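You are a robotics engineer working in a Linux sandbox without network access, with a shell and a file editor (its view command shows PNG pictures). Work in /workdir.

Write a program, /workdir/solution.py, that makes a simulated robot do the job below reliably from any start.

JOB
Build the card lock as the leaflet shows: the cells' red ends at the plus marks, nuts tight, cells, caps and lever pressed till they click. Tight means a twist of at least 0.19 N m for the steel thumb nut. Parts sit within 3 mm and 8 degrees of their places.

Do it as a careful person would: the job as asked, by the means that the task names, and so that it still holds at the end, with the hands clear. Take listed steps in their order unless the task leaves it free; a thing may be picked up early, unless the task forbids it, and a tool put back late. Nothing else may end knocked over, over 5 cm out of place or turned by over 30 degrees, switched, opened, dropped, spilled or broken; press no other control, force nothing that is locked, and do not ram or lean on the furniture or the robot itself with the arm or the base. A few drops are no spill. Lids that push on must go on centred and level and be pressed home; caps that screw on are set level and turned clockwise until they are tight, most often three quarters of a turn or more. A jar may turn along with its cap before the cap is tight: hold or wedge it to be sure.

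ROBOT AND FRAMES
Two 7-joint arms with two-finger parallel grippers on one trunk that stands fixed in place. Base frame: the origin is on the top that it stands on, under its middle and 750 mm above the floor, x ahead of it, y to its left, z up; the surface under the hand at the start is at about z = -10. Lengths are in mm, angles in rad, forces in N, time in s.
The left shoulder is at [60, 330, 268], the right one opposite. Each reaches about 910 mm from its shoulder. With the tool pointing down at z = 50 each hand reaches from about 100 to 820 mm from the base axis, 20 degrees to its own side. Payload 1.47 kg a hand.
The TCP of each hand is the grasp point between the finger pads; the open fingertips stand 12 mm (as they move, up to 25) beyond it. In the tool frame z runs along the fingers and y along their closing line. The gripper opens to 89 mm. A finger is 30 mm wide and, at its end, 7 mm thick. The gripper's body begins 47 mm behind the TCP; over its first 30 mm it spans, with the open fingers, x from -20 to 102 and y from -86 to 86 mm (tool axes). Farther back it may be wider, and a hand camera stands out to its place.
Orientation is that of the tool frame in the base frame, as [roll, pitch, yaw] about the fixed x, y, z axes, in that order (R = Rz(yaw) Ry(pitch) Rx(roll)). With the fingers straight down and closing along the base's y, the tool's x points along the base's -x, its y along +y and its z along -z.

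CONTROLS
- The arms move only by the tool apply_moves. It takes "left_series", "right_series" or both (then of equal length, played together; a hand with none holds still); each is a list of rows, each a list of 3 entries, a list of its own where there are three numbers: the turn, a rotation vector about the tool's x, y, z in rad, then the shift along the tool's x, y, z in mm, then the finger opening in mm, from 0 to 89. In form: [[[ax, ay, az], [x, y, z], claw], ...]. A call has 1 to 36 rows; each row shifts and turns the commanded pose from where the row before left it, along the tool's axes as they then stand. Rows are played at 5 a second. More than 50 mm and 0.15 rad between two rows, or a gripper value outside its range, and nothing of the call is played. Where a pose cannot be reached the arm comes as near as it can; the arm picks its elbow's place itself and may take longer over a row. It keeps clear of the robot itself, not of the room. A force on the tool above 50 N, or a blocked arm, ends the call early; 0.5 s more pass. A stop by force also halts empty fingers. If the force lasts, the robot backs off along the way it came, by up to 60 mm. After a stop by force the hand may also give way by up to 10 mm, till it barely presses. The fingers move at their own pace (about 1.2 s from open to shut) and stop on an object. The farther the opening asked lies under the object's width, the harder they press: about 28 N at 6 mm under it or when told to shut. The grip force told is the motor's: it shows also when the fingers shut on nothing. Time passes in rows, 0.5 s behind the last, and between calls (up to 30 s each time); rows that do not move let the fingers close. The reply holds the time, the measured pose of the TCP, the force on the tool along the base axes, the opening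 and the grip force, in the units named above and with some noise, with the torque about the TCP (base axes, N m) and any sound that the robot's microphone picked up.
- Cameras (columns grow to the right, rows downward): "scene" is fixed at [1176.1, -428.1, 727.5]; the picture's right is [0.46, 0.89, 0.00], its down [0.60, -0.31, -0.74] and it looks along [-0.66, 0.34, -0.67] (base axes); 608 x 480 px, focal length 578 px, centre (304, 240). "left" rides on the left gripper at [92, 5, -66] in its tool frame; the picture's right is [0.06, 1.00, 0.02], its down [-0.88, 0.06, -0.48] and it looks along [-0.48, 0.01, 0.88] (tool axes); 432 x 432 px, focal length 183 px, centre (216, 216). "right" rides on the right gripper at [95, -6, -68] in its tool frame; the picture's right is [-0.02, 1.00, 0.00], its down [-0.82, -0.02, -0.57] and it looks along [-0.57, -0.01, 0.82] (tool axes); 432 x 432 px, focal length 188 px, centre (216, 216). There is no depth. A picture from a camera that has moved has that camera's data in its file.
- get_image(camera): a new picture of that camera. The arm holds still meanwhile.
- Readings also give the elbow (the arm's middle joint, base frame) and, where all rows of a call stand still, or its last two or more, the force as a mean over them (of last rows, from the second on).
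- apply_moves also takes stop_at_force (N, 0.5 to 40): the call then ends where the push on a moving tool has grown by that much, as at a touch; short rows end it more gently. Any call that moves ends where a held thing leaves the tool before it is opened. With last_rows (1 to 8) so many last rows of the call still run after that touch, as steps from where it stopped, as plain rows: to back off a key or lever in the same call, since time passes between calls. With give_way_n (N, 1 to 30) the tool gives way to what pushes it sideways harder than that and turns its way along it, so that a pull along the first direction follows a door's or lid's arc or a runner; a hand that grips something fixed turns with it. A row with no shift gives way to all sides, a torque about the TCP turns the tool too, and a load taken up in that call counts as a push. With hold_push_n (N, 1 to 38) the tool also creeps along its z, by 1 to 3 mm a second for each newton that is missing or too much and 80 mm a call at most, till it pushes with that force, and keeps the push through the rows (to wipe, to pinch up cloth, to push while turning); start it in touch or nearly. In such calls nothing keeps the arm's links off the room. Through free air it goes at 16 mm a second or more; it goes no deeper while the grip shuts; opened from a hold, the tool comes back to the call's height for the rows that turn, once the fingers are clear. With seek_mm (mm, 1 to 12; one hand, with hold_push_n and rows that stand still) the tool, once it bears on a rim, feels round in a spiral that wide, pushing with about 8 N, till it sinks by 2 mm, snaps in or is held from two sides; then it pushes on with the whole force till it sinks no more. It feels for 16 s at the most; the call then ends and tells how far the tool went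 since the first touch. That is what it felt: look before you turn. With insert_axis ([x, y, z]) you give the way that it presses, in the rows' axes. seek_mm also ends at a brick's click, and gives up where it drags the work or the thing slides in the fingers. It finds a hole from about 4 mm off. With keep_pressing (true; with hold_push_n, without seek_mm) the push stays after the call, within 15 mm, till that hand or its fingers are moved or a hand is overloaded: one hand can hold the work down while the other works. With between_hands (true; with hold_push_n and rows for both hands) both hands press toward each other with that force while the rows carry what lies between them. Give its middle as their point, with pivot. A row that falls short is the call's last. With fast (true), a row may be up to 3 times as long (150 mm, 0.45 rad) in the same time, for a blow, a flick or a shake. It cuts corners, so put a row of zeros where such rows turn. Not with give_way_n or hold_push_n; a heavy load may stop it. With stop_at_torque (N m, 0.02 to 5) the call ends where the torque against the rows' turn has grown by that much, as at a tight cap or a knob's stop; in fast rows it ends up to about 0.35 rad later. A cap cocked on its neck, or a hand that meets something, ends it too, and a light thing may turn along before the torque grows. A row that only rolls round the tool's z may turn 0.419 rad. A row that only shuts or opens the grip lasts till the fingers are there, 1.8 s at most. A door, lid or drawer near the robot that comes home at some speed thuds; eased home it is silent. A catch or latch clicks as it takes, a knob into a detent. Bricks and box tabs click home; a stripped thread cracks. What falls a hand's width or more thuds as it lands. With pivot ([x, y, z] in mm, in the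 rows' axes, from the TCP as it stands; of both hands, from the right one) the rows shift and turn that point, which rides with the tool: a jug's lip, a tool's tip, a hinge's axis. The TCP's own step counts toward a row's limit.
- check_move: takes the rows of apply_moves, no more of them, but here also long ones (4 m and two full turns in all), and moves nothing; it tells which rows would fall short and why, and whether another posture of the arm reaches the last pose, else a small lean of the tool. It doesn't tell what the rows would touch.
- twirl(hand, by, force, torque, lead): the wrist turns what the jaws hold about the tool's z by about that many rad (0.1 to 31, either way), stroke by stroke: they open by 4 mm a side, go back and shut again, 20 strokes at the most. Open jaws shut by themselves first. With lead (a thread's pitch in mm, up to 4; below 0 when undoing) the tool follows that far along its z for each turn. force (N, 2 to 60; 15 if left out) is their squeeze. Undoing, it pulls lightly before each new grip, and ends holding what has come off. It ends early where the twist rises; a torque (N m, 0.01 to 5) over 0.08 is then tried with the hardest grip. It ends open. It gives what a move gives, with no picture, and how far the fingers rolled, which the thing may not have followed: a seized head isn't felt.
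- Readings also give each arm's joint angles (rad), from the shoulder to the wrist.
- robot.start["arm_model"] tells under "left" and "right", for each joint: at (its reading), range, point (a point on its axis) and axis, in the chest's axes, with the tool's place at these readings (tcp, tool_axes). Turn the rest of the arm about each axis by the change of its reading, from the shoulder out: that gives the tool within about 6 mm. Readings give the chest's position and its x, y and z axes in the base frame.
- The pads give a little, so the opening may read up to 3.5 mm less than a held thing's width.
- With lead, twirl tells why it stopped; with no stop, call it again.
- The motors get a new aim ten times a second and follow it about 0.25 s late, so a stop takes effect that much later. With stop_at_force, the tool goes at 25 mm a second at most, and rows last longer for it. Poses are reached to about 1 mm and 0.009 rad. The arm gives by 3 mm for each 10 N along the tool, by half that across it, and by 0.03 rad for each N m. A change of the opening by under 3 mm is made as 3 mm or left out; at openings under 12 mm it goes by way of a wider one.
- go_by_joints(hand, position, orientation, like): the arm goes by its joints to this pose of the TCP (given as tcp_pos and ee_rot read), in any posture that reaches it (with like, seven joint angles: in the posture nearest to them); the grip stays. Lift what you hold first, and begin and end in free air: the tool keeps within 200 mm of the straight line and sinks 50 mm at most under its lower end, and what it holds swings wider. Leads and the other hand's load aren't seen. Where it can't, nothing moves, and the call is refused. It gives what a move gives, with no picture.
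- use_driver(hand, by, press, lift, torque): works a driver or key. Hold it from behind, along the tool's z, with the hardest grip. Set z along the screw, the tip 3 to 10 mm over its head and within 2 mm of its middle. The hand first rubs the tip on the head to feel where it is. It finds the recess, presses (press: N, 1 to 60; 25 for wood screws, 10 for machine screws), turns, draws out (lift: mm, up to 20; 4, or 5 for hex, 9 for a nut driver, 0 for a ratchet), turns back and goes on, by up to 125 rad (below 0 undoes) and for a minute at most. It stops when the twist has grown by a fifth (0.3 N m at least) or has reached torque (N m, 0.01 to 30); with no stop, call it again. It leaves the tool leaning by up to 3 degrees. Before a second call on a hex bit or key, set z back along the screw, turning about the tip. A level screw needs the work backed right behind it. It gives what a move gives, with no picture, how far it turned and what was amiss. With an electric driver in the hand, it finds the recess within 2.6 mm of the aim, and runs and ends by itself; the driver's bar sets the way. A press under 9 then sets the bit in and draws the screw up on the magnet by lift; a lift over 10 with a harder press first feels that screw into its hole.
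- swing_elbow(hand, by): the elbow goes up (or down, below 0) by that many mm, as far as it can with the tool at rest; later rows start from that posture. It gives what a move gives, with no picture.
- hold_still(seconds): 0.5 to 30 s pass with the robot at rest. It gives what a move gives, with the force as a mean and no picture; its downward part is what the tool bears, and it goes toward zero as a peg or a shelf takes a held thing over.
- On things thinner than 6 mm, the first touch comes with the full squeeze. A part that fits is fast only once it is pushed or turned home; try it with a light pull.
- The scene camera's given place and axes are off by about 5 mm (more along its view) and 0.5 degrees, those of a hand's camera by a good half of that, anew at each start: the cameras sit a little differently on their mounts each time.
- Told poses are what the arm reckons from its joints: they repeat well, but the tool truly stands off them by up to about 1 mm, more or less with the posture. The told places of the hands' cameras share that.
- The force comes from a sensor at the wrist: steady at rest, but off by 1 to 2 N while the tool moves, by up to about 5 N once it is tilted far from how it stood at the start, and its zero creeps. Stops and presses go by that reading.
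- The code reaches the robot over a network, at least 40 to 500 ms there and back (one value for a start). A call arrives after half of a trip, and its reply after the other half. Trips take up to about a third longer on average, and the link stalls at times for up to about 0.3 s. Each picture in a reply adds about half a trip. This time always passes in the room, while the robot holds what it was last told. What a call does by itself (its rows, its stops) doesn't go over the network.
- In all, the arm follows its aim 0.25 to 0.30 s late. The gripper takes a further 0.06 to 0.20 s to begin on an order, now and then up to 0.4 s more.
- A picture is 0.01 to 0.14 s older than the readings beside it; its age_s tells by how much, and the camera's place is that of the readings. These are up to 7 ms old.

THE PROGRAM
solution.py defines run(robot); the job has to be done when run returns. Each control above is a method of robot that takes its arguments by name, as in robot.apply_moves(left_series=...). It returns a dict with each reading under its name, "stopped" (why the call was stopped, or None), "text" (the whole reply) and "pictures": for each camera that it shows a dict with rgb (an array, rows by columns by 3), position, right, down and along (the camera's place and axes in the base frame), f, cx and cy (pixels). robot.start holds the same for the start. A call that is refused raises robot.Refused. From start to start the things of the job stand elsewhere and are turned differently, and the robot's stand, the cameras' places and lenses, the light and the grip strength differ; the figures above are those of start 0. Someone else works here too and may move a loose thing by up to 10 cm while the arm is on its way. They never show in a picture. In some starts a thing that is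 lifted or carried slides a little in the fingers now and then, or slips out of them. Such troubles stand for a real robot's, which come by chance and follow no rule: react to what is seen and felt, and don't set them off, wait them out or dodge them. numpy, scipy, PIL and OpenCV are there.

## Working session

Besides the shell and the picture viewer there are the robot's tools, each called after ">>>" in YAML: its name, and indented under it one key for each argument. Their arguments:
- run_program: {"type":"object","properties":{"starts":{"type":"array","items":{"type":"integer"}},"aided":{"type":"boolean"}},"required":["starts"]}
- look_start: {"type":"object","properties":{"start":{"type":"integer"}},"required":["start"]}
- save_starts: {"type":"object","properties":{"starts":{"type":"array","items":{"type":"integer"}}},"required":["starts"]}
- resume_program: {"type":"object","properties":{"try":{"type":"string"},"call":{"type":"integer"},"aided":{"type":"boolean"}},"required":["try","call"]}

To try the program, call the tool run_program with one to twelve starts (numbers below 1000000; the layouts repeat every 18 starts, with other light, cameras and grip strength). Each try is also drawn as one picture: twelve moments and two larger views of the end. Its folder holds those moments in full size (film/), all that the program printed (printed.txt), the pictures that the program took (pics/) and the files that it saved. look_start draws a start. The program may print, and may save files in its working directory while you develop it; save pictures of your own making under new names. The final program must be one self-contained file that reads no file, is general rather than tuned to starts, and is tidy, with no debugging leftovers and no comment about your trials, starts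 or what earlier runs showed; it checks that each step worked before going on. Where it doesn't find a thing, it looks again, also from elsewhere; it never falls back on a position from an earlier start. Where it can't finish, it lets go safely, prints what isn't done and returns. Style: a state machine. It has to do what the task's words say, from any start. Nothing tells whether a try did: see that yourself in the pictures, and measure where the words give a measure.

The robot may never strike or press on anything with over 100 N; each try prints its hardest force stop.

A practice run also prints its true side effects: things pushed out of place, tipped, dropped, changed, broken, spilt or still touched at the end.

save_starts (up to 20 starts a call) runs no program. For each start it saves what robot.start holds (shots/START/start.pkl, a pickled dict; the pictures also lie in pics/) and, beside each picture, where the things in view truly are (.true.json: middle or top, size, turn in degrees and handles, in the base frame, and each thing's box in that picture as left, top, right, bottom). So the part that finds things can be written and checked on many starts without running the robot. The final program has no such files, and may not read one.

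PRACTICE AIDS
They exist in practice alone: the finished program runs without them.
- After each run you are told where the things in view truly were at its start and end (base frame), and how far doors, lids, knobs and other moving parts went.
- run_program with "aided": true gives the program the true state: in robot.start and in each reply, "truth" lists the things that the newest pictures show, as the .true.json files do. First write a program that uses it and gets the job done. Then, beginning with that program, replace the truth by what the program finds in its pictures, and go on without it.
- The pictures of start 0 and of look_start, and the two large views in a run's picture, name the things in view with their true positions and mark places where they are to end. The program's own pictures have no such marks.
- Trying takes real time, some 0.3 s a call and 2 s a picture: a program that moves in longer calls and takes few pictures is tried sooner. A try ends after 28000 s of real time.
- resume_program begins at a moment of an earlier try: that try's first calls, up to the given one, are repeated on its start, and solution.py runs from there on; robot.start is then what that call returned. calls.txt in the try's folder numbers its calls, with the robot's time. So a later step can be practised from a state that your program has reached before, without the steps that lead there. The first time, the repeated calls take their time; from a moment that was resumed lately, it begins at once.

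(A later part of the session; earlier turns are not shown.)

View /workdir/v/a.png

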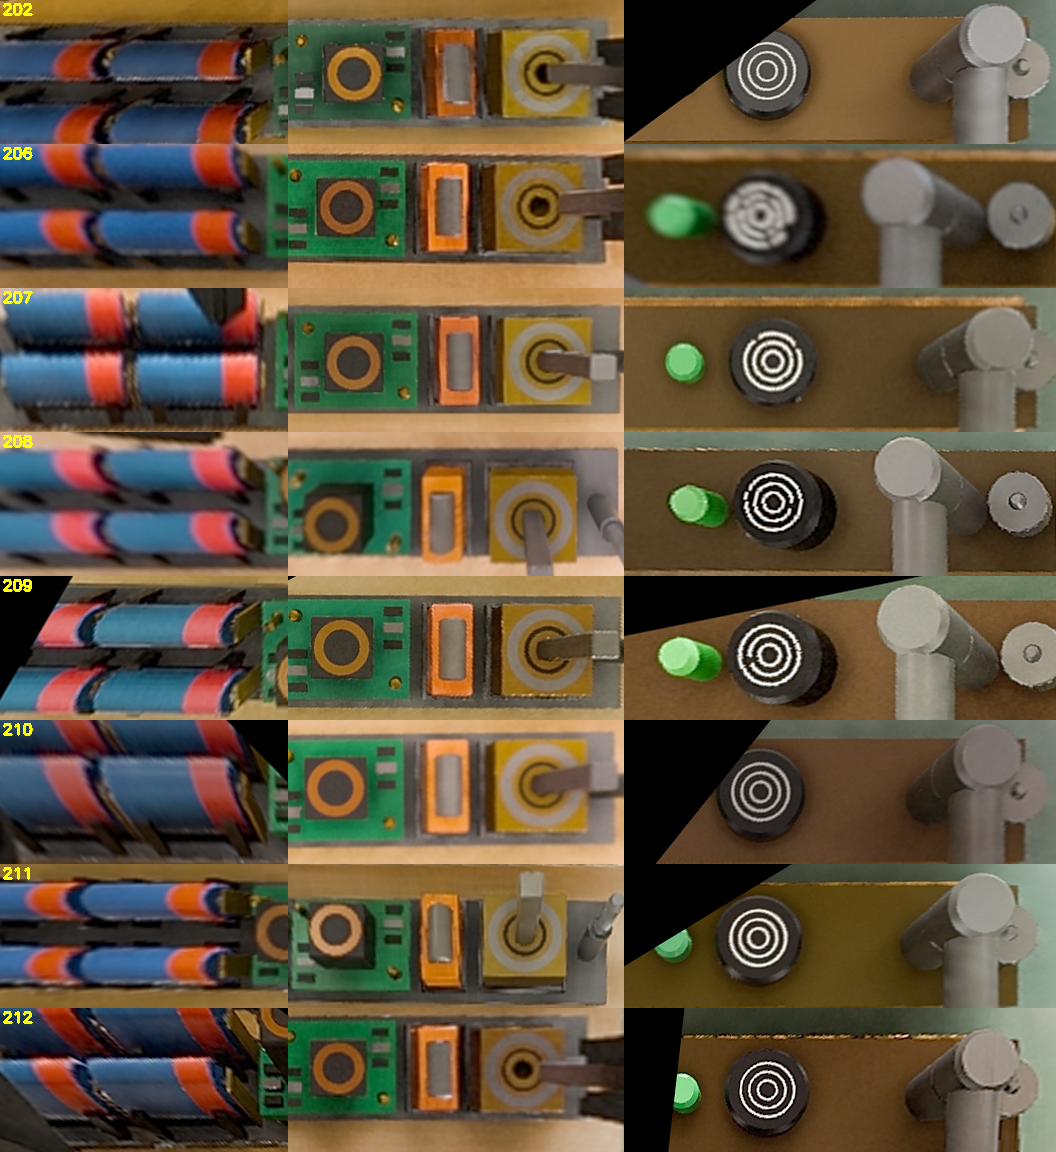

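>>> run_program:
  starts: [213,214,215,216,217,218,219,221]

```text
start 213: the program ran to its end; ended at 1935 s after 1004 calls; force stops 0; side effects: none; picture: runs/054_start213/film.png
truly, at the start (base frame, mm): spring cassette middle [501.0, -33.0, 13.0], turned 50.0 degrees; square spindle middle [415.0, -248.0, 33.0], turned 137.0 degrees; clutch motor middle [406.0, -181.0, 19.0], turned 160.0 degrees; reader circuit middle [342.0, -299.0, 12.0], turned -77.0 degrees; bronze lock cover middle [172.0, 103.0, 20.0], turned 71.0 degrees; lock cell middle [467.0, 328.0, 15.0], turned -85.0 degrees; lock cell middle [465.0, 254.0, 15.0], turned -94.0 degrees; lock cell middle [413.0, 305.0, 15.0], turned 89.0 degrees; lock cell middle [407.0, 242.0, 15.0], turned 87.0 degrees; steel thumb nut middle [390.0, 407.0, 4.0], turned 24.0 degrees; steel thumb nut middle [362.0, 226.0, 16.0], turned -159.0 degrees; round reader cap middle [259.0, 327.0, 15.0], turned -22.0 degrees; green signal lens middle [219.0, 354.0, 15.0], turned 106.0 degrees; door lever middle [231.0, -181.0, 18.0], turned 20.0 degrees; lock chassis middle [384.0, 44.0, 44.0], turned -93.0 degrees; card lock board middle [343.0, 46.0, 16.0], turned -93.0 degrees
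truly, at the end (base frame, mm): bronze lock cover middle [384.0, 44.0, 50.0], turned -93.0 degrees; steel thumb nut middle [391.0, 165.0, 71.0], turned 69.0 degrees; steel thumb nut middle [378.0, -78.0, 71.0], turned 75.0 degrees; round reader cap middle [383.0, 25.0, 68.0], turned 99.0 degrees; green signal lens middle [385.0, 62.0, 68.0], turned -143.0 degrees; door lever middle [334.0, -45.0, 86.0], turned -95.0 degrees
The lock is built.

start 214: the program ran to its end; ended at 1897 s after 961 calls; force stops 0; side effects: none; picture: runs/054_start214/film.png
truly, at the start (base frame, mm): spring cassette middle [509.0, 205.0, 7.0], turned 1.0 degrees; square spindle middle [443.0, -235.0, 28.0], turned -73.0 degrees; clutch motor middle [443.0, -128.0, 14.0], turned 36.0 degrees; reader circuit middle [316.0, -209.0, 12.0], turned -156.0 degrees; bronze lock cover middle [257.0, 62.0, 18.0], turned 91.0 degrees; lock cell middle [453.0, 354.0, 11.0], turned 84.0 degrees; lock cell middle [453.0, 267.0, 11.0], turned -88.0 degrees; lock cell middle [396.0, 330.0, 11.0], turned -91.0 degrees; lock cell middle [381.0, 255.0, 11.0], turned 103.0 degrees; steel thumb nut middle [349.0, 333.0, 11.0], turned -79.0 degrees; steel thumb nut middle [345.0, 280.0, 11.0], turned 79.0 degrees; round reader cap middle [159.0, 415.0, 0.0], turned 179.0 degrees; green signal lens middle [199.0, 94.0, 11.0], turned 58.0 degrees; door lever middle [191.0, -115.0, 11.0], turned -172.0 degrees; lock chassis middle [391.0, 66.0, 40.0], turned -88.0 degrees; card lock board middle [350.0, 64.0, 11.0], turned -88.0 degrees
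truly, at the end (base frame, mm): bronze lock cover middle [391.0, 65.0, 46.0], turned -88.0 degrees; steel thumb nut middle [395.0, -56.0, 67.0], turned -122.0 degrees; steel thumb nut middle [388.0, 187.0, 67.0], turned 60.0 degrees; round reader cap middle [392.0, 46.0, 64.0], turned 94.0 degrees; green signal lens middle [391.0, 83.0, 64.0], turned 14.0 degrees; door lever middle [350.0, -29.0, 81.0], turned -89.0 degrees
The lock is built.

start 215: the program ran to its end; ended at 2035 s after 952 calls; force stops 0; side effects: none; picture: runs/054_start215/film.png
truly, at the start (base frame, mm): spring cassette middle [389.0, -228.0, 10.0], turned 41.0 degrees; square spindle middle [420.0, -335.0, 27.0], turned -24.0 degrees; clutch motor middle [498.0, 3.0, 13.0], turned -63.0 degrees; reader circuit middle [315.0, -316.0, 10.0], turned 30.0 degrees; bronze lock cover middle [190.0, -69.0, 15.0], turned -85.0 degrees; lock cell middle [525.0, 236.0, 9.0], turned 90.0 degrees; lock cell middle [498.0, 162.0, 9.0], turned -95.0 degrees; lock cell middle [465.0, 239.0, 9.0], turned 83.0 degrees; lock cell middle [441.0, 168.0, 9.0], turned 82.0 degrees; steel thumb nut middle [431.0, 294.0, 10.0], turned -9.0 degrees; steel thumb nut middle [370.0, 208.0, 10.0], turned 106.0 degrees; round reader cap middle [305.0, 332.0, -3.0], turned 125.0 degrees; green signal lens middle [332.0, 227.0, 9.0], turned 63.0 degrees; door lever middle [255.0, -274.0, 25.0], turned -5.0 degrees; lock chassis middle [408.0, -38.0, 40.0], turned -95.0 degrees; card lock leaflet middle [656.0, -58.0, 124.0], turned -99.0 degrees
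truly, at the end (base frame, mm): bronze lock cover middle [408.0, -38.0, 46.0], turned -95.0 degrees; steel thumb nut middle [419.0, 88.0, 68.0], turned 34.0 degrees; steel thumb nut middle [396.0, -164.0, 68.0], turned 52.0 degrees; round reader cap middle [406.0, -58.0, 64.0], turned 74.0 degrees; green signal lens middle [410.0, -19.0, 64.0], turned -61.0 degrees; door lever middle [353.0, -130.0, 83.0], turned -95.0 degrees
The lock is built.

start 216: the program ran to its end; ended at 2363 s after 1082 calls; force stops 0; side effects: none; picture: runs/054_start216/film.png
truly, at the start (base frame, mm): spring cassette middle [290.0, -158.0, 10.0], turned 70.0 degrees; square spindle middle [859.0, 107.0, 28.0], turned -176.0 degrees; clutch motor middle [502.0, 132.0, 13.0], turned 29.0 degrees; reader circuit middle [829.0, 37.0, 10.0], turned 35.0 degrees; bronze lock cover middle [618.0, -135.0, 17.0], turned 155.0 degrees; lock cell middle [268.0, 76.0, 9.0], turned 11.0 degrees; lock cell middle [337.0, 106.0, 9.0], turned 180.0 degrees; lock cell middle [274.0, 43.0, 9.0], turned -177.0 degrees; lock cell middle [357.0, 47.0, 9.0], turned -177.0 degrees; steel thumb nut middle [306.0, -28.0, 10.0], turned -69.0 degrees; steel thumb nut middle [363.0, -18.0, 10.0], turned -21.0 degrees; round reader cap middle [632.0, 140.0, 9.0], turned 72.0 degrees; green signal lens middle [385.0, -150.0, 9.0], turned -6.0 degrees; door lever middle [862.0, -80.0, 13.0], turned -55.0 degrees; card lock leaflet middle [581.0, 300.0, 120.0], turned 3.0 degrees; lock chassis middle [568.0, 45.0, 40.0], turned 3.0 degrees
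truly, at the end (base frame, mm): bronze lock cover middle [570.0, 45.0, 46.0], turned 3.0 degrees; steel thumb nut middle [698.0, 51.0, 68.0], turned -174.0 degrees; steel thumb nut middle [441.0, 38.0, 68.0], turned 11.0 degrees; round reader cap middle [590.0, 46.0, 65.0], turned 10.0 degrees; green signal lens middle [551.0, 44.0, 65.0], turned 18.0 degrees; door lever middle [671.0, 3.0, 84.0], turned 3.0 degrees
The lock is built.

start 217: the program ran to its end; ended at 1958 s after 1622 calls; force stops 0; side effects: the hand isn't clear of lk cover; picture: runs/054_start217/film.png
truly, at the start (base frame, mm): spring cassette middle [330.0, -177.0, 19.0], turned -117.0 degrees; square spindle middle [487.0, -261.0, 37.0], turned -93.0 degrees; clutch motor middle [516.0, -65.0, 22.0], turned 135.0 degrees; reader circuit middle [434.0, -283.0, 19.0], turned 44.0 degrees; bronze lock cover middle [221.0, 34.0, 26.0], turned 103.0 degrees; lock cell middle [456.0, 340.0, 18.0], turned 106.0 degrees; lock cell middle [478.0, 246.0, 18.0], turned -94.0 degrees; lock cell middle [416.0, 338.0, 18.0], turned 90.0 degrees; lock cell middle [417.0, 254.0, 18.0], turned 90.0 degrees; steel thumb nut middle [342.0, 381.0, 18.0], turned -88.0 degrees; steel thumb nut middle [367.0, 227.0, 18.0], turned -68.0 degrees; round reader cap middle [179.0, 308.0, 9.0], turned 121.0 degrees; green signal lens middle [256.0, 356.0, 18.0], turned 152.0 degrees; door lever middle [194.0, -189.0, 20.0], turned 177.0 degrees; lock chassis middle [405.0, 40.0, 49.0], turned -90.0 degrees; card lock board middle [361.0, 39.0, 18.0], turned -90.0 degrees
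truly, at the end (base frame, mm): spring cassette middle [407.0, -60.0, 52.0], turned -180.0 degrees; square spindle middle [407.0, -59.0, 70.0], turned 0.0 degrees; bronze lock cover middle [407.0, 41.0, 56.0], turned -90.0 degrees; steel thumb nut middle [407.0, -90.0, 78.0], turned 85.0 degrees; steel thumb nut middle [405.0, 170.0, 78.0], turned 171.0 degrees; round reader cap middle [407.0, 21.0, 75.0], turned -166.0 degrees; green signal lens middle [406.0, 61.0, 75.0], turned -70.0 degrees; door lever middle [363.0, -36.0, 90.0], turned -117.0 degrees; lock chassis middle [406.0, 40.0, 49.0], turned -90.0 degrees; card lock board middle [361.0, 40.0, 18.0], turned -90.0 degrees; card lock leaflet middle [661.0, 21.0, 127.0], turned -90.0 degrees
Setback: the left hand did not arrive: it fell short.
Setback: the left hand did not arrive: it fell short.
Setback: the left hand did not arrive: it fell short.
Setback: the left hand did not arrive: it fell short.
Setback: the left hand did not arrive: it fell short.
Setback: the left hand did not arrive: it fell short.
Setback: the left hand did not arrive: it fell short.
Setback: the left hand did not arrive: it fell short.
Setback: the left hand did not arrive: it fell short.
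Not done: lever.

start 218: the program ran to its end; ended at 1796 s after 954 calls; force stops 0; side effects: none; picture: runs/054_start218/film.png
truly, at the start (base frame, mm): spring cassette middle [483.0, -30.0, 19.0], turned -82.0 degrees; square spindle middle [456.0, -380.0, 37.0], turned -83.0 degrees; clutch motor middle [492.0, -227.0, 22.0], turned 48.0 degrees; reader circuit middle [500.0, -334.0, 19.0], turned 55.0 degrees; bronze lock cover middle [287.0, -112.0, 26.0], turned 87.0 degrees; lock cell middle [432.0, 194.0, 18.0], turned 82.0 degrees; lock cell middle [445.0, 97.0, 18.0], turned -79.0 degrees; lock cell middle [380.0, 176.0, 18.0], turned 94.0 degrees; lock cell middle [378.0, 105.0, 18.0], turned 75.0 degrees; steel thumb nut middle [301.0, 180.0, 19.0], turned 150.0 degrees; steel thumb nut middle [323.0, 129.0, 19.0], turned -171.0 degrees; round reader cap middle [203.0, 223.0, 18.0], turned 157.0 degrees; green signal lens middle [152.0, 70.0, 6.0], turned 135.0 degrees; door lever middle [187.0, -342.0, 17.0], turned -116.0 degrees; lock chassis middle [401.0, -106.0, 49.0], turned -87.0 degrees; card lock board middle [357.0, -109.0, 19.0], turned -87.0 degrees
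truly, at the end (base frame, mm): bronze lock cover middle [401.0, -106.0, 55.0], turned -87.0 degrees; steel thumb nut middle [408.0, -234.0, 77.0], turned -13.0 degrees; steel thumb nut middle [394.0, 21.0, 77.0], turned 76.0 degrees; round reader cap middle [402.0, -126.0, 74.0], turned -173.0 degrees; green signal lens middle [400.0, -87.0, 74.0], turned 52.0 degrees; door lever middle [359.0, -206.0, 92.0], turned -88.0 degrees
The lock is built.

start 219: the program ran to its end; ended at 1986 s after 1000 calls; force stops 0; side effects: none; picture: runs/054_start219/film.png
truly, at the start (base frame, mm): spring cassette middle [347.0, -194.0, 17.0], turned -82.0 degrees; square spindle middle [500.0, -287.0, 35.0], turned 109.0 degrees; clutch motor middle [515.0, 113.0, 20.0], turned 158.0 degrees; reader circuit middle [558.0, -369.0, 6.0], turned -110.0 degrees; bronze lock cover middle [167.0, -45.0, 13.0], turned -89.0 degrees; lock cell middle [485.0, 252.0, 16.0], turned 91.0 degrees; lock cell middle [446.0, 178.0, 16.0], turned -88.0 degrees; lock cell middle [408.0, 263.0, 16.0], turned -89.0 degrees; lock cell middle [412.0, 182.0, 16.0], turned 93.0 degrees; steel thumb nut middle [320.0, 336.0, 6.0], turned 91.0 degrees; steel thumb nut middle [334.0, 148.0, 17.0], turned -152.0 degrees; round reader cap middle [163.0, 277.0, 5.0], turned -157.0 degrees; green signal lens middle [184.0, 187.0, 5.0], turned 66.0 degrees; door lever middle [237.0, -268.0, 19.0], turned 175.0 degrees; lock chassis middle [410.0, -24.0, 47.0], turned -87.0 degrees; card lock board middle [367.0, -26.0, 17.0], turned -87.0 degrees
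truly, at the end (base frame, mm): bronze lock cover middle [410.0, -24.0, 53.0], turned -87.0 degrees; steel thumb nut middle [403.0, 101.0, 74.0], turned -148.0 degrees; steel thumb nut middle [416.0, -149.0, 74.0], turned 38.0 degrees; round reader cap middle [411.0, -43.0, 71.0], turned -126.0 degrees; green signal lens middle [409.0, -5.0, 71.0], turned 29.0 degrees; door lever middle [370.0, -122.0, 89.0], turned -87.0 degrees
The lock is built.

start 221: the program ran to its end; ended at 1883 s after 977 calls; force stops 0; side effects: none; picture: runs/054_start221/film.png
truly, at the start (base frame, mm): spring cassette middle [282.0, 307.0, 17.0], turned 89.0 degrees; square spindle middle [407.0, -229.0, 33.0], turned 92.0 degrees; clutch motor middle [458.0, -28.0, 19.0], turned -110.0 degrees; reader circuit middle [331.0, -294.0, 12.0], turned 95.0 degrees; bronze lock cover middle [124.0, 83.0, 12.0], turned -102.0 degrees; lock cell middle [457.0, 336.0, 16.0], turned 80.0 degrees; lock cell middle [453.0, 254.0, 16.0], turned -95.0 degrees; lock cell middle [400.0, 334.0, 16.0], turned 81.0 degrees; lock cell middle [396.0, 247.0, 16.0], turned 89.0 degrees; steel thumb nut middle [345.0, 324.0, 16.0], turned 107.0 degrees; steel thumb nut middle [349.0, 261.0, 16.0], turned 2.0 degrees; round reader cap middle [459.0, 60.0, 16.0], turned 77.0 degrees; green signal lens middle [167.0, 287.0, 5.0], turned 112.0 degrees; door lever middle [256.0, -208.0, 19.0], turned -175.0 degrees; card lock leaflet middle [617.0, -15.0, 127.0], turned -95.0 degrees; lock chassis middle [379.0, 47.0, 45.0], turned -91.0 degrees
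truly, at the end (base frame, mm): bronze lock cover middle [379.0, 48.0, 51.0], turned -91.0 degrees; steel thumb nut middle [377.0, -74.0, 72.0], turned -120.0 degrees; steel thumb nut middle [382.0, 169.0, 72.0], turned 3.0 degrees; round reader cap middle [379.0, 30.0, 69.0], turned 55.0 degrees; green signal lens middle [380.0, 67.0, 69.0], turned -119.0 degrees; door lever middle [333.0, -44.0, 86.0], turned -91.0 degrees
The lock is built.
```

View /workdir/runs/054_start217/film.png

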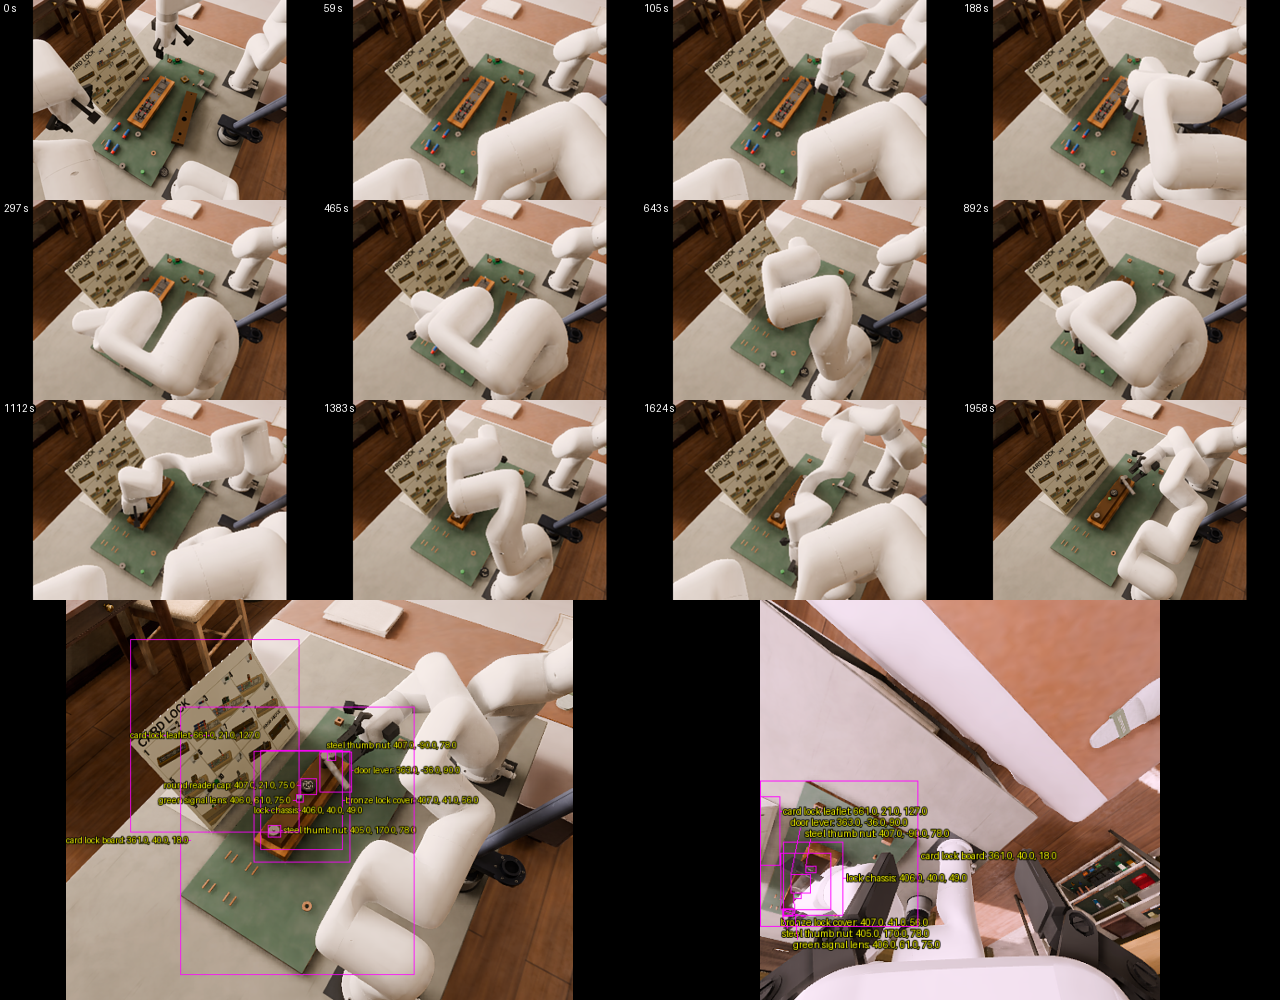

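```bash
cd /workdir && wc -l runs/054_start217/calls.txt && sed -n 880,1040p runs/054_start217/calls.txt | cut -c1-220
```

```text
1622 runs/054_start217/calls.txt
880 1666.0 s get_image
881 1667.6 s apply_moves
882 1671.0 s apply_moves
883 1673.0 s apply_moves
884 1674.7 s apply_moves
885 1674.8 s get_image
886 1675.0 s check_move
887 1676.1 s apply_moves
888 1678.7 s apply_moves
889 1678.8 s get_image
890 1680.3 s apply_moves
891 1680.4 s get_image
892 1681.9 s apply_moves
893 1684.2 s apply_moves
894 1685.8 s apply_moves
895 1688.3 s apply_moves
896 1689.4 s apply_moves
897 1691.2 s apply_moves
898 1691.4 s check_move
899 1693.6 s apply_moves
900 1695.3 s apply_moves
901 1697.9 s apply_moves
902 1700.5 s apply_moves
903 1703.1 s apply_moves
904 1705.8 s apply_moves
905 1707.2 s apply_moves
906 1707.5 s check_move
907 1709.1 s apply_moves
908 1711.1 s apply_moves
909 1711.2 s get_image
910 1711.5 s check_move
911 1713.3 s apply_moves
912 1713.4 s get_image
913 1714.9 s check_move
914 1715.9 s apply_moves
915 1720.2 s apply_moves
916 1720.3 s check_move
917 1725.0 s apply_moves
918 1726.3 s swing_elbow
919 1727.6 s apply_moves
920 1727.7 s get_image
921 1727.9 s check_move
922 1735.8 s apply_moves
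923 1737.0 s apply_moves
924 1738.1 s swing_elbow
925 1738.2 s get_image
926 1738.4 s check_move
927 1742.7 s apply_moves
928 1742.8 s get_image
929 1745.0 s check_move
930 1746.0 s apply_moves
931 1748.7 s apply_moves
932 1748.8 s check_move
933 1756.2 s apply_moves
934 1757.7 s swing_elbow
935 1758.8 s apply_moves
936 1759.9 s swing_elbow
937 1760.0 s check_move
938 1760.1 s check_move
939 1760.2 s get_image
940 1762.0 s apply_moves
941 1765.4 s apply_moves
942 1766.8 s apply_moves
943 1768.5 s apply_moves
944 1768.6 s get_image
945 1768.9 s check_move
946 1770.0 s apply_moves
947 1771.0 s swing_elbow
948 1775.7 s apply_moves
949 1775.8 s get_image
950 1777.5 s apply_moves
951 1777.6 s get_image
952 1779.3 s apply_moves
953 1781.7 s apply_moves
954 1783.0 s apply_moves
955 1785.0 s apply_moves
956 1786.3 s apply_moves
957 1788.1 s apply_moves
958 1788.4 s check_move
959 1790.3 s apply_moves
960 1791.3 s apply_moves
961 1792.7 s apply_moves
962 1795.2 s apply_moves
963 1797.8 s apply_moves
964 1799.3 s apply_moves
965 1799.7 s check_move
966 1801.5 s apply_moves
967 1803.5 s apply_moves
968 1803.7 s get_image
969 1804.0 s check_move
970 1806.7 s apply_moves
971 1806.8 s get_image
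972 1808.0 s check_move
973 1812.2 s apply_moves
974 1813.6 s swing_elbow
975 1813.7 s get_image
976 1813.9 s check_move
977 1815.5 s apply_moves
978 1816.6 s apply_moves
979 1816.7 s get_image
980 1816.9 s check_move
981 1818.0 s apply_moves
982 1820.6 s apply_moves
983 1820.7 s get_image
984 1826.7 s check_move
985 1827.7 s apply_moves
986 1833.3 s apply_moves
987 1834.5 s swing_elbow
988 1838.4 s go_by_joints
989 1838.6 s check_move
990 1844.4 s apply_moves
991 1845.6 s swing_elbow
992 1846.6 s apply_moves
993 1846.7 s check_move
994 1846.8 s check_move
995 1846.9 s get_image
996 1848.7 s apply_moves
997 1852.1 s apply_moves
998 1853.5 s apply_moves
999 1855.0 s apply_moves
1000 1855.1 s get_image
1001 1855.4 s check_move
1002 1856.4 s apply_moves
1003 1861.0 s apply_moves
1004 1862.5 s swing_elbow
1005 1862.6 s get_image
1006 1864.5 s apply_moves
1007 1864.6 s get_image
1008 1866.5 s apply_moves
1009 1871.5 s apply_moves
1010 1872.5 s apply_moves
1011 1874.8 s apply_moves
1012 1875.0 s check_move
1013 1875.1 s check_move
1014 1875.2 s check_move
1015 1875.3 s check_move
1016 1875.4 s check_move
1017 1875.5 s check_move
1018 1875.6 s check_move
1019 1875.7 s check_move
1020 1875.8 s check_move
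1021 1875.9 s check_move
1022 1876.0 s check_move
1023 1876.1 s check_move
1024 1876.2 s check_move
1025 1876.3 s check_move
1026 1876.4 s check_move
1027 1876.5 s check_move
1028 1876.6 s check_move
1029 1876.7 s check_move
1030 1876.8 s check_move
1031 1876.9 s check_move
1032 1877.0 s check_move
1033 1877.1 s check_move
1034 1877.2 s check_move
1035 1877.3 s check_move
1036 1877.4 s check_move
1037 1877.5 s check_move
1038 1877.6 s check_move
1039 1877.7 s check_move
1040 1877.8 s check_move
```

```bash
cd /workdir && cat src/e_arm.py
```

```text
# ---------------------------------------------------------------------------
# The arms
# ---------------------------------------------------------------------------

WIDE_OPEN = 89.0
MOST_ROWS, ROW_SHIFT, ROW_TURN = 36, 45.0, 0.14
DOWNWARD = turn(np.pi * Y)


class Setback(Exception):
    """A step did not come off."""


class Rig:
    """The robot, its newest readings, and how many clicks it has heard."""

    def __init__(self, robot):
        self.robot = robot
        self.reply = robot.start
        self.clicks = 0
        self.arms = [Arm(self, side) for side in ("left", "right")]

    def call(self, control, **arguments):
        self.reply = getattr(self.robot, control)(**arguments)
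        self.clicks += any(sound in str(self.reply.get("heard")) for sound in ("snap", "click"))
        return self.reply

    def other(self, arm):
        return self.arms[1 - self.arms.index(arm)]


def rows_needed(start, goal, step=ROW_SHIFT):
    change = inverse(start) @ goal
    return max(length(change[:3, 3]) / step, length(rotvec(change)) / ROW_TURN)


class Chain:
    """An arm's joints. The upper arm is never rolled, which keeps the elbow on top."""

    def __init__(self, start, side):
        model = start["arm_model"][side]
        chest = frame(*start["chest axes"], start["chest position"])
        self.rest, self.limits = np.array(model["at"]), np.array(model["range"])
        self.points = place(chest, model["point"])
        self.axes = unit(np.array(model["axis"]) @ chest[:3, :3].T)
        tool = chest @ frame(*model["tool_axes"], model["tcp"])
        self.tool = shift(tool[:3, 3]) @ turn(rotvec(tool))
        self.shoulder = self.points[0]

    def forward(self, angles):
        """The tool's pose, and a point and the axis of each joint."""
        pose, points, axes = np.eye(4), [], []
        for point, axis, angle in zip(self.points, self.axes, angles - self.rest):
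            points.append(pose[:3, :3] @ point + pose[:3, 3])
            axes.append(pose[:3, :3] @ axis)
            step = turn(axis * angle)
            step[:3, 3] = point - step[:3, :3] @ point
            pose = pose @ step
        return pose @ self.tool, np.array(points), np.array(axes)

    def sweep(self, first, last):
        """The tool's poses, about a row apart, as the joints swing evenly from one posture to another."""
        rough = [self.forward(angles)[0] for angles in np.linspace(first, last, 13)]
        rows = np.cumsum([0] + [rows_needed(*pair) + 1e-6 for pair in itertools.pairwise(rough)])
        shares = np.interp(np.linspace(0, rows[-1], int(1.1 * rows[-1]) + 2), rows, np.linspace(0, 1, len(rows)))
        return [self.forward(first + share * (last - first))[0] for share in shares]

    def solve(self, goal, margin=0.06):
        """The joint angles that reach a pose, or None."""
        wrist = place(goal @ inverse(self.tool), self.points[6]) - self.shoulder
        angles = np.array([np.arctan2(wrist[1], wrist[0]) * self.axes[0, 2], 0, 0, 2, 0, 1.2, 0])
        tool, _, axes = self.forward(angles)
        angles[6] = rotvec(goal @ inverse(tool)) @ axes[6]
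        for _ in range(30):
            tool, points, axes = self.forward(angles)
            error = np.r_[(goal[:3, 3] - tool[:3, 3]) / 300, rotvec(goal @ inverse(tool))]
            if np.abs(error).max() < 3e-4:
                angles[6] = (angles[6] + np.pi) % (2 * np.pi) - np.pi
                inside = (angles > self.limits[:, 0] + margin) & (angles < self.limits[:, 1] - margin)
                return angles if inside.all() else None
            rates = np.c_[np.cross(axes, tool[:3, 3] - points) / 300, axes].T
            rates[:, 2] = 0
            step = rates.T @ np.linalg.solve(rates @ rates.T + 1e-4 * np.eye(6), error)
            angles = angles + step * min(1, 0.5 / np.abs(step).max())
        return None


class Arm:
    """One arm with its gripper and camera.

    Its pose and its aim are where the told pose and the command truly lie. Its hold is the pose of
    its load in the tool's frame.
    """

    def __init__(self, rig, side):
        self.rig, self.side = rig, side
        self.chain = Chain(rig.robot.start, side)
        self.command = self.told
        self.opening = min(WIDE_OPEN, max(0.0, self.width))
        self.camera = Camera(rig.robot.start["pictures"][side], self.told)
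        self.parked = False
        self.load = self.hold = None

    def reading(self, name):
        return np.array(self.rig.reply[f"{self.side}_{name}"], float)

    @property
    def told(self):
        return shift(self.reading("tcp_pos")) @ turn(Rotation.from_euler("xyz", self.reading("ee_rot")).as_rotvec())

    @property
    def joints(self):
        return self.chain.forward(self.reading("joint angles"))[1:]

    @property
    def pose(self):
        return bend(self.joints, self.camera.offsets) @ self.told

    @property
    def aim(self):
        return bend(self.joints, self.camera.offsets) @ self.command

    @aim.setter
    def aim(self, pose):
        self.command = inverse(bend(self.joints, self.camera.offsets)) @ pose

    @property
    def width(self):
        return float(self.reading("grip_width"))

    @property
    def twisted(self):
        """Whether the upper arm has rolled far from the postures that the chain plans with."""
        return abs(self.reading("joint angles")[2]) > 1

    def view(self, reply):
        return View(reply["pictures"][self.side], self.camera, self.width, self.joints)

    def look(self):
        return self.view(self.rig.robot.get_image(camera=self.side))

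    def rows(self, way, step=ROW_SHIFT):
        """The rows that lead from the aim straight to each pose of a way in turn."""
        rows = []
        for start, goal in itertools.pairwise((self.aim, *way)):
            change, count = inverse(start) @ goal, int(rows_needed(start, goal, step)) + 1
            twist = rotvec(change) / count
            rows += [[twist.tolist(), (change[:3, 3] @ turn(twist * n)[:3, :3] / count).tolist(), self.opening]
                     for n in range(count)]
        return rows

    def still(self, count):
        return [[[0, 0, 0], [0, 0, 0], self.opening]] * count

    def play(self, rows, **options):
        """Plays rows; tells why they were stopped, if they were."""
        for first in range(0, len(rows), MOST_ROWS):
            series = {f"{self.side}_series": rows[first:first + MOST_ROWS]}
            reply = self.rig.call("apply_moves", **series, **options)
            if reply["stopped"] or "a touch" in reply["text"]:
                break
        return self.rig.reply["stopped"]

    def rehearse(self, *way):
        """What the robot says of a way through some poses."""
        numbers = np.linspace(0, len(way) - 2, min(len(way), MOST_ROWS) - 1).round().astype(int)
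        poses = [self.aim, *[way[n] for n in numbers], way[-1]]
        changes = [inverse(start) @ goal for start, goal in itertools.pairwise(poses)]
        rows = [[rotvec(change).tolist(), change[:3, 3].tolist(), self.opening] for change in changes]
        return self.rig.robot.check_move(**{f"{self.side}_series": rows})["text"]

    def reaches(self, *way):
        return "fall short" not in self.rehearse(*way)

    def has_room_at(self, pose):
        return "no clear posture" not in self.rehearse(pose)

    def follow(self, *way, step=ROW_SHIFT):
        """Goes through poses in free air. Where the tool ends up tells a little about where it was aimed."""
        rows, self.aim = self.rows(way, step), way[-1]
        stopped = self.play(rows + self.still(1))
        miss = inverse(self.command) @ self.told
        missed(self, miss)
        if stopped or length(miss[:3, 3]) > 12:
            self.command = self.told
            raise Setback(f"the {self.side} hand did not arrive: {stopped or 'it fell short'}")
        trust = 0.2 + 0.8 * ramp(length(miss[:3, 3]), 1, 4)
        self.command = self.command @ shift(trust * miss[:3, 3]) @ turn(trust * rotvec(miss))

    def feel(self, way, force, step=1.5, lean=False):
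        """Shifts by a vector, or till the tool touches something, on which it may lean by one more row.

        Tells how much of the way is left.
        """
        goal = shift(way) @ self.aim
        rows, self.aim = self.rows([goal], step), goal
        stopped = self.play(rows, stop_at_force=force, **({"last_rows": 1} if lean else {}))
        left = (goal - self.pose)[:3, 3] @ unit(way)
        leans = "a touch" in self.rig.reply["text"]
        if stopped or leans:
            self.aim = shift((leans * step - left) * unit(way)) @ self.aim
        return left

    def settle(self, depth):
        """Sinks by a depth at most, till the tool bears on something that it did not merely brush."""
        free = self.reading("ft_force")
        for _ in range(3):
            depth = self.feel(-depth * Z, 3, lean=True)
            if depth < 3 or length(self.reading("ft_force") - free) > 1.3:
                break
            log("brushed", depth, self.reading("ft_force") - free)

    def roll_to(self, goal):
        """Rolls briskly about the fingers to a pose that lies close by."""
        roll = rotvec(inverse(self.aim) @ goal)[2]
        self.aim = self.aim @ turn(roll * Z)
        self.play([[[0, 0, roll / 4], [0, 0, 0], self.opening]] * 4 + self.rows([goal]))
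        self.aim = goal

    def back_off(self, distance=30.0):
        """Draws the tool back along its fingers after a call that has moved the aim by itself."""
        self.play([[[0, 0, 0], [0, 0, -distance / 3], self.opening]] * 3 + self.still(1))
        self.aim = self.pose

    def grip(self, opening):
        opening = float(np.clip(opening, 0, WIDE_OPEN))
        if abs(opening - self.opening) > 1:
            self.opening = opening
            if self.play(self.still(1)):
                self.command = self.told

    def raise_elbow(self):
        """Swings the elbow back toward the top if it has strayed."""
        if abs(np.sin(self.reading("joint angles")[1:3]).prod()) > 0.25:
            with contextlib.suppress(self.rig.robot.Refused):
                self.rig.call("swing_elbow", hand=self.side, by=200)

    def jump(self, goal, angles):
        """Goes to a pose by the joints, in the posture nearest to some angles."""
        orientation = Rotation.from_matrix(goal[:3, :3]).as_euler("xyz")
        self.rig.call("go_by_joints", hand=self.side, position=goal[:3, 3].tolist(),
                      orientation=orientation.tolist(), like=angles.tolist())
        self.aim = self.pose
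```

```bash
cd /workdir && cat src/g_pilot.py
```

```text
# ---------------------------------------------------------------------------
# Ways among the things
# ---------------------------------------------------------------------------

CEILING = 420
WRIST = -247 * Z
HOUSING_ASIDE, HOUSING_RADIUS = 100, 65
ATTITUDES = [turn(yaw * Z) @ DOWNWARD @ turn(lean)
             for yaw in fan(12) for lean in np.c_[lattice(0.6, 0.3), np.zeros(21)]]


def surface(low, high, step):
    lines = [np.linspace(a, b, int((b - a) / step) + 2) for a, b in zip(low, high)]
    points = np.stack(np.meshgrid(*lines), -1).reshape(-1, 3)
    return points[((points == low) | (points == high)).any(1)]


@functools.lru_cache
def hand_points(opening):
    """Points on the fingers' ends, and on the rest of the hand."""
    boxes = hand_boxes(opening)
    ends = boxes[:, 1, 2] > -20 + fingertip(opening)
    return (np.vstack([surface(*corner, 3.5) for corner in boxes[ends]]),
            np.vstack([surface(*corner, 11) for corner in boxes[~ends]]))


def body_points(arm):
    """Points on an arm's hand and its load."""
    hand = np.vstack(hand_points(round(arm.width)))[::2]
    return np.vstack([hand, place(arm.hold, thinned(arm.load.shape.hull, 400))]) if arm.load else hand


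def clearance(relief, tool, opening, margin=1):
    """How far the hand could sink before it touches anything."""
    fingers, rest = hand_points(round(opening))
    return min(relief.headroom(place(tool, fingers), margin), relief.headroom(place(tool, rest), 8) - 5)


def tilt(tool):
    return np.pi - leaning(tool)


def raised(pose, level):
    return shift(max(0.0, level - pose[2, 3]) * Z) @ pose


def bearing(azimuth, slant):
    return np.array([np.cos(azimuth) * np.sin(slant), np.sin(azimuth) * np.sin(slant), np.cos(slant)])


class Pilot:
    """Takes the hands from place to place, one at a time, while the other waits aside."""

    def __init__(self, rig, bench):
        self.rig, self.bench = rig, bench

    def nearest_arms(self, point):
        return sorted(self.rig.arms, key=lambda arm: length(arm.chain.shoulder - point) + 100 * arm.parked)

    def may_reach(self, arm, tool):
        """Whether the wrist would be neither too far off nor too near a shoulder."""
        wrist = place(tool, WRIST)
        return (length(wrist - arm.chain.shoulder) < 730
                and all(length((wrist - each.chain.shoulder)[:2]) > 195 for each in self.rig.arms))

    def elbow_room(self, arm, angles):
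        """How far the housings beside elbow and wrist stay off the leaflet."""
        _, points, axes = arm.chain.forward(angles)
        housings = place(inverse(self.bench.leaflet.pose), (points + HOUSING_ASIDE * axes)[[3, 5]])
        return self.bench.leaflet.shape.gap(housings).min() - HOUSING_RADIUS

    def posture(self, arm, tool, margin=0):
        """The joint angles for a pose, or None if there are none with so much elbow room."""
        angles = arm.chain.solve(tool) if self.may_reach(arm, tool) else None
        return angles if angles is not None and self.elbow_room(arm, angles) > margin else None

    def tuck_in(self, arm):
        """Brings an arm that has strayed a little toward the leaflet into just the posture that was planned."""
        angles, planned = arm.reading("joint angles"), self.posture(arm, arm.aim)
        if planned is not None and np.abs(angles - planned).max() < 0.4:
            if self.elbow_room(arm, angles) < min(45, self.elbow_room(arm, planned) - 5):
                log("tuck", self.elbow_room(arm, angles), self.elbow_room(arm, planned), angles - planned)
                with contextlib.suppress(self.rig.robot.Refused):
                    arm.jump(arm.command, planned)

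    def may_roll(self, arm, tool, roll):
        """Whether the wrist can roll so far from a pose in one go."""
        ends = [self.posture(arm, tool @ turn(share * roll * Z)) for share in (-0.2, 1.2)]
        return all(angles is not None for angles in ends) and np.abs(ends[1] - ends[0]).max() < np.pi

    def courses(self, arm, goal):
        """Ways from the hand to a goal that heed the joints but not the things: with the wrist going straight,
        as the joints would swing, and by way of a spot where there is room to turn."""
        first = arm.chain.solve(arm.aim, 0)
        sweep = arm.chain.sweep(arm.reading("joint angles") if first is None else first, arm.chain.solve(goal))
        sweep = [arm.aim, *sweep[1:-1], goal]
        start, end = place(arm.aim, WRIST), place(goal, WRIST)
        roomy = np.array([360, arm.chain.shoulder[1] / 3, (start[2] + end[2]) / 2])

        def strung(tools, a, b):
            return [shift(spot - place(tool, WRIST)) @ tool for tool, spot in zip(tools, np.linspace(a, b, len(tools)))]

        def slide(tool, a, b):
            return strung([tool] * (int(length(b - a) / ROW_SHIFT) + 2), a, b)

        yield strung(sweep, start, end)
        yield sweep
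        yield slide(arm.aim, start, roomy) + strung(sweep[1:-1], roomy, roomy) + slide(goal, roomy, end)

    def routes(self, arm, goal):
        """The courses, each raised to an arch on which the hand and its load pass over all things."""
        relief, body = self.bench.skyline(but=arm.load), body_points(arm)
        for course in self.courses(arm, goal):
            needs = [tool[2, 3] + max(0, 12 - relief.headroom(place(tool, body), BERTH)) for tool in course]
            needs = ndimage.maximum_filter1d(needs, 3)
            levels = np.minimum(np.maximum.accumulate(needs), np.maximum.accumulate(needs[::-1])[::-1])
            if levels.max() < CEILING:
                yield [raised(tool, level) for tool, level in zip(course, levels)]
            else: log("course blocked", np.flatnonzero(needs > CEILING), len(needs))

    def cross(self, arm, goal):
        """Goes up, across and down to a pose; tells whether there was a way."""
        for way in self.routes(arm, goal):
            if arm.reaches(*way, goal):
                arm.parked = False
                for leg, step in ((way[:1], 30), (way[1:], 20 if arm.load else ROW_SHIFT), ([goal], 12)):
                    if rows_needed(arm.aim, leg[-1]) > 0.04:
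                        arm.follow(*leg, step=step)
                        arm.raise_elbow()
                        self.tuck_in(arm)
                drift(arm)
                return True
        return False

    def get_clear(self, arm):
        """Where the robot itself keeps a hand from rising straight, it rises on a slant; tells whether it did."""
        if arm.reaches(shift(100 * Z) @ arm.aim):
            return False
        relief, body = self.bench.relief(but=arm.load), body_points(arm)
        roomy = np.array([360, arm.chain.shoulder[1] / 3, 400]) - arm.aim[:3, 3]
        righting = arc(-arm.aim[:3, 2], unit(roomy))
        for aside, share, yaw in itertools.product((0, 70), (1, 0.5, 0), fan(8)):
            way = [shift(n * (100 * Z + aside * bearing(yaw, QUARTER))) @ swing(arm.aim, n * share * righting)
                   for n in np.linspace(0, 1, 9)]
            rooms = [relief.headroom(place(tool, body), 4) for tool in way]
            if (aside or not yaw) and min(rooms[1:]) > min(rooms[0], 8) and arm.reaches(*way[1:]):
                arm.follow(*way[1:])
                return True
        return False

    def travel(self, arm, goal):
        """Crosses to a pose, if need be after getting clear or untwisting the arm; tells whether there was a way."""
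        if self.posture(arm, goal) is None:
            return False
        self.park(self.rig.other(arm))
        if self.cross(arm, goal) or self.get_clear(arm) and self.cross(arm, goal):
            return True
        if not arm.twisted:
            return False
        self.park(arm)
        return self.cross(arm, goal)

    def park(self, arm):
        """Takes a hand aside, where its arm has room to untwist."""
        if not arm.parked:
            side = np.sign(arm.chain.shoulder[1])
            rest = shift(arm.chain.shoulder + (190, side * 250, 60)) @ turn((np.pi + 0.9 * side) * Z) @ DOWNWARD
            if not (self.cross(arm, rest) or self.get_clear(arm) and self.cross(arm, rest)):
                arm.follow(raised(arm.aim, 200))
            if arm.twisted or rows_needed(arm.aim, rest) > 1:
                arm.jump(rest, arm.chain.solve(rest))
            arm.parked = True

    def watch(self, arms, target, direction, distance, aslant=0.6):
        """A view of a point from a direction, looking at most so much aslant, or None if no hand gets there."""
        relief = self.bench.skyline(floor=UNSEEN_HEIGHT - 10)
        for farther, arm in itertools.product((0, 30, 70), arms):
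            eye, mount = target + (distance + farther) * direction, arm.camera.mount
            body, options = np.vstack([*hand_points(WIDE_OPEN), hand_points(round(arm.width))[0][::4]]), []
            for attitude in ATTITUDES:
                tool = shift(eye) @ attitude @ shift(-mount[:3, 3])
                seen = place(inverse(tool @ mount), target)
                off_centre = length(seen[:2] / max(seen[2], 1) + (0, 0.25))
                if off_centre < aslant and relief.headroom(place(tool, body), BERTH) > 14:
                    options.append((off_centre + tilt(tool) + 0.4 * length(rotvec(inverse(arm.aim) @ tool)), tool))
            options = (tool for _, tool in sorted(options, key=lambda option: option[0]))
            for tool in itertools.islice((tool for tool in options if self.posture(arm, tool, 25) is not None), 3):
                if self.travel(arm, tool):
                    arm.grip(WIDE_OPEN)
                    return arm.look()
        return None

    def circle(self, arms, target, distance, screens=(), count=3):
        """Views of a point from several sides."""
        heading = np.arctan2(arms[0].aim[1, 0], arms[0].aim[0, 0])
        views = []
        for azimuth, slant in ((1.7, 0.5), (-1.7, 0.5), (0, 0.6), (3.1, 0.4), (0.9, 0.6), (-0.9, 0.6), (0, 0)):
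            direction = bearing(heading + azimuth, slant)
            ray = np.array([target + 8 * Z, target + distance * direction])
            rays = [(shape, place(inverse(pose), ray)) for shape, pose in screens]
            if len(views) < count and not any(shape.hides(ray[:1], ray[1])[0] for shape, ray in rays):
                views += filter(None, [self.watch(arms, target, direction, distance)])
        return views


# ---------------------------------------------------------------------------
# Grasps
# ---------------------------------------------------------------------------

MOST_TILT = 1.42
DEPTHS = np.arange(-6, 8.1, 0.5)


@dataclass
class Grasp:
    """A way to take a part from a start to a goal, with the tool's pose on it and the jaws' openings."""
    cost: float
    arm: Arm
    tool: np.ndarray
    width: float
    opening: float
    release: float
    start: np.ndarray
    goal: np.ndarray


def twins(kind):
    return [turn(yaw * Z) for yaw in fan(TWINS[kind])]


def upended(shape, pose):
    return pose @ shift(2 * shape.middle) @ turn(HALF * X)


@dataclass(eq=False)
class Pinch:
    """The jaws' frame on a part, its width there, and for each depth of the fingertips the cost of
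    how little they hold. A makeshift, askew or at a spare place, leaves it open just how the part is held."""
    jaws: np.ndarray
    width: float
    costs: np.ndarray
    makeshift: bool

    def tool(self, depth):
        return self.jaws @ shift((depth - fingertip(self.width)) * Z)


@functools.lru_cache
def pinches(kind, shape):
    places = [(*each, False) for each in PINCHES[kind]] + [(*each, True) for each in SPARE_PINCHES.get(kind, ())]
    found = []
    for (pose, size, spare), flip, pitch in itertools.product(places, fan(2 if TWINS[kind] == 1 else 1), fan(40)):
        pose, size = shift((shape.scale - 1) * pose[:3, 3]) @ pose, np.multiply(size, shape.scale)
        jaws = pose @ turn(flip * Z) @ turn(pitch * Y)
        hull, contacts = place(inverse(jaws), shape.hull), place(inverse(jaws) @ pose, surface(-size / 2, size / 2, 2))
        proud = hull[np.abs(hull[:, 1]) > size[1] / 2 + 1]
        for aside in (0, 5, -5, 9, -9):
            bites, fouls = (np.minimum(15 - np.abs(each[:, :1] - aside), DEPTHS - each[:, 2:]).max(0, initial=-9)
                            for each in (contacts, proud))
            costs = np.where((bites > 2.4) & (fouls < -1.5), 3 / np.clip(bites, 1, 14) + abs(aside) / 15, np.inf)
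            if costs.min() < np.inf:
                found += [Pinch(jaws @ shift(aside * X) @ turn(roll * X), size[1], costs + 4 * abs(roll) + 0.7 * spare,
                                spare or roll != 0)
                          for roll in ((0,) if kind == "lever" else (0, 0.2, -0.2))]
    return found


class Reach:
    """How well the hands can pinch a part at any of some poses.

    Each of the gaps is how much wider the jaws open, the margin that they keep, and a cost.
    """

    def __init__(self, pilot, relief, poses, gaps, most_tilt=MOST_TILT):
        self.pilot, self.relief, self.poses, self.gaps, self.most_tilt = pilot, relief, np.array(poses), gaps, most_tilt
        self.options = functools.cache(self.options)

    def least_tilt(self, pinch):
        return np.arccos(np.clip(-(self.poses[:, 2, :3] @ pinch.jaws[:3, 2]).min(), -1, 1))

    def deepest(self, pose, pinch, gap, margin):
        """The greatest depth of the fingertips at which the hand is clear, open or shut."""
        def blocked(depth):
            tool = pose @ pinch.tool(depth)
            return any(clearance(self.relief, tool, pinch.width + more, margin) < min(margin, 2)
                       for more in (2 * margin, gap))

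        depths = DEPTHS[pinch.costs < np.inf]
        if any(map(blocked, (depths[0], -15, -30))):
            return -np.inf
        return depths[bisect.bisect(depths, False, lo=1, key=blocked) - 1]

    def strain(self, arm, tool):
        """The cost of the posture that an arm needs there and on its way out."""
        cost = 0.0
        for pose in (tool, tool @ shift(-40 * Z), shift(60 * Z) @ tool):
            angles = self.pilot.posture(arm, pose)
            if angles is None:
                return np.inf
            cost = max(cost, 0.2 * (angles[3] - 1.8) ** 2 + ramp(angles[3], 2.6, 2.9) + ramp(abs(angles[6]), 2.6, 3)
                       + ramp(abs(angles[5]), 0.4, 0.1))
        return cost

    def options(self, pinch):
        """For each arm that can, and each depth, the cheapest way as (cost, number of the pose, opening)."""
        best = {}
        for number, pose in enumerate(self.poses):
            tool = pose @ pinch.tool(3)
            arms = [arm for arm in self.pilot.rig.arms
                    if tilt(tool) < self.most_tilt and self.pilot.may_reach(arm, tool)]
            limits = [(self.deepest(pose, pinch, gap, margin), gap, cost) for gap, margin, cost in self.gaps if arms]
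            for arm in arms if arms and max(limits)[0] > -np.inf else ():
                strain = self.strain(arm, tool) + 2 * tilt(tool)
                for limit, gap, cost in limits if strain < np.inf else ():
                    best[arm] = [min(old, (strain + cost, number, pinch.width + gap)) if depth <= limit else old
                                 for depth, old in zip(DEPTHS, best.get(arm, itertools.repeat((np.inf, 0, 0))))]
        return best


class GraspPlanner:
    """Finds grasps with which a hand can take a part and also bring it to one of some poses.

    Its whim is a random cost, so that what has failed is not chosen over and over.
    """

    def __init__(self, pilot, part, whim):
        self.pilot, self.part, self.whim = pilot, part, whim
        self.relief = pilot.bench.relief(but=part)

    def source(self, pose):
        ends = (pose, upended(self.part.shape, pose)) if self.part.kind == "spindle" else (pose,)
        return Reach(self.pilot, self.relief, [end @ twin for end in ends for twin in twins(self.part.kind)],
                     ((18, 3, 0), (10, 2, 0.3), (6, 1, 0.9)))

    def target(self, poses, short, most_tilt=MOST_TILT):
        return Reach(self.pilot, self.relief, [shift(short * Z) @ pose for pose in poses],
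                     ((8, 2, 0), (4, 2, 0.1), (4, 1, 0.4)), most_tilt)

    def grasps(self, source, target, exact=True):
        """The grasps, the cheapest first."""
        dice, bounds, found = np.random.default_rng(self.whim), [], []
        for pinch in pinches(self.part.kind, self.part.shape):
            tilts, whim = (source.least_tilt(pinch), target.least_tilt(pinch)), self.whim * dice.random()
            if tilts[0] < source.most_tilt and tilts[1] < target.most_tilt and not (exact and pinch.makeshift):
                bounds.append((2 * tilts[0] + 3 * tilts[1] + pinch.costs.min() + whim, whim, pinch))
        for bound, whim, pinch in sorted(bounds, key=lambda each: each[0]):
            while found and found[0].cost <= bound:
                yield found.pop(0)
            if not all(reach.options(pinch) for reach in sorted((target, source), key=lambda reach: len(reach.poses))):
                continue
            picks, puts = source.options(pinch), target.options(pinch)
            for arm in (arm for arm in picks if arm in puts):
                costs = [bite + pick[0] + 1.5 * put[0] for bite, pick, put in zip(pinch.costs, picks[arm], puts[arm])]
                n = np.argmin(costs)
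                if costs[n] < np.inf:
                    (_, start, opening), (_, goal, release) = picks[arm][n], puts[arm][n]
                    grasp = Grasp(costs[n] + whim, arm, pinch.tool(DEPTHS[n]), pinch.width, opening, release,
                                  source.poses[start], target.poses[goal])
                    bisect.insort(found, grasp, key=lambda each: each.cost)
        yield from found

    def touches(self, way):
        """Poses in which the shut fingers rest on the part's top and can go along a way, the best first."""
        hull = place(self.part.pose, self.part.shape.hull)
        top = shift(hull[hull[:, 2] > hull[:, 2].max() - 1].mean(0) + fingertip(0) * Z)
        for aside, sign, yaw in itertools.product((0, 5, 9, 12, 15), SIGNS, fan(24)):
            tool = top @ turn((np.arctan2(way[1], way[0]) + yaw) * Z) @ DOWNWARD @ shift(sign * aside * X)
            if all(clearance(self.relief, shift(share * way) @ tool, 0, 2) > 2 for share in (0, 0.5, 1)):
                yield tool
```

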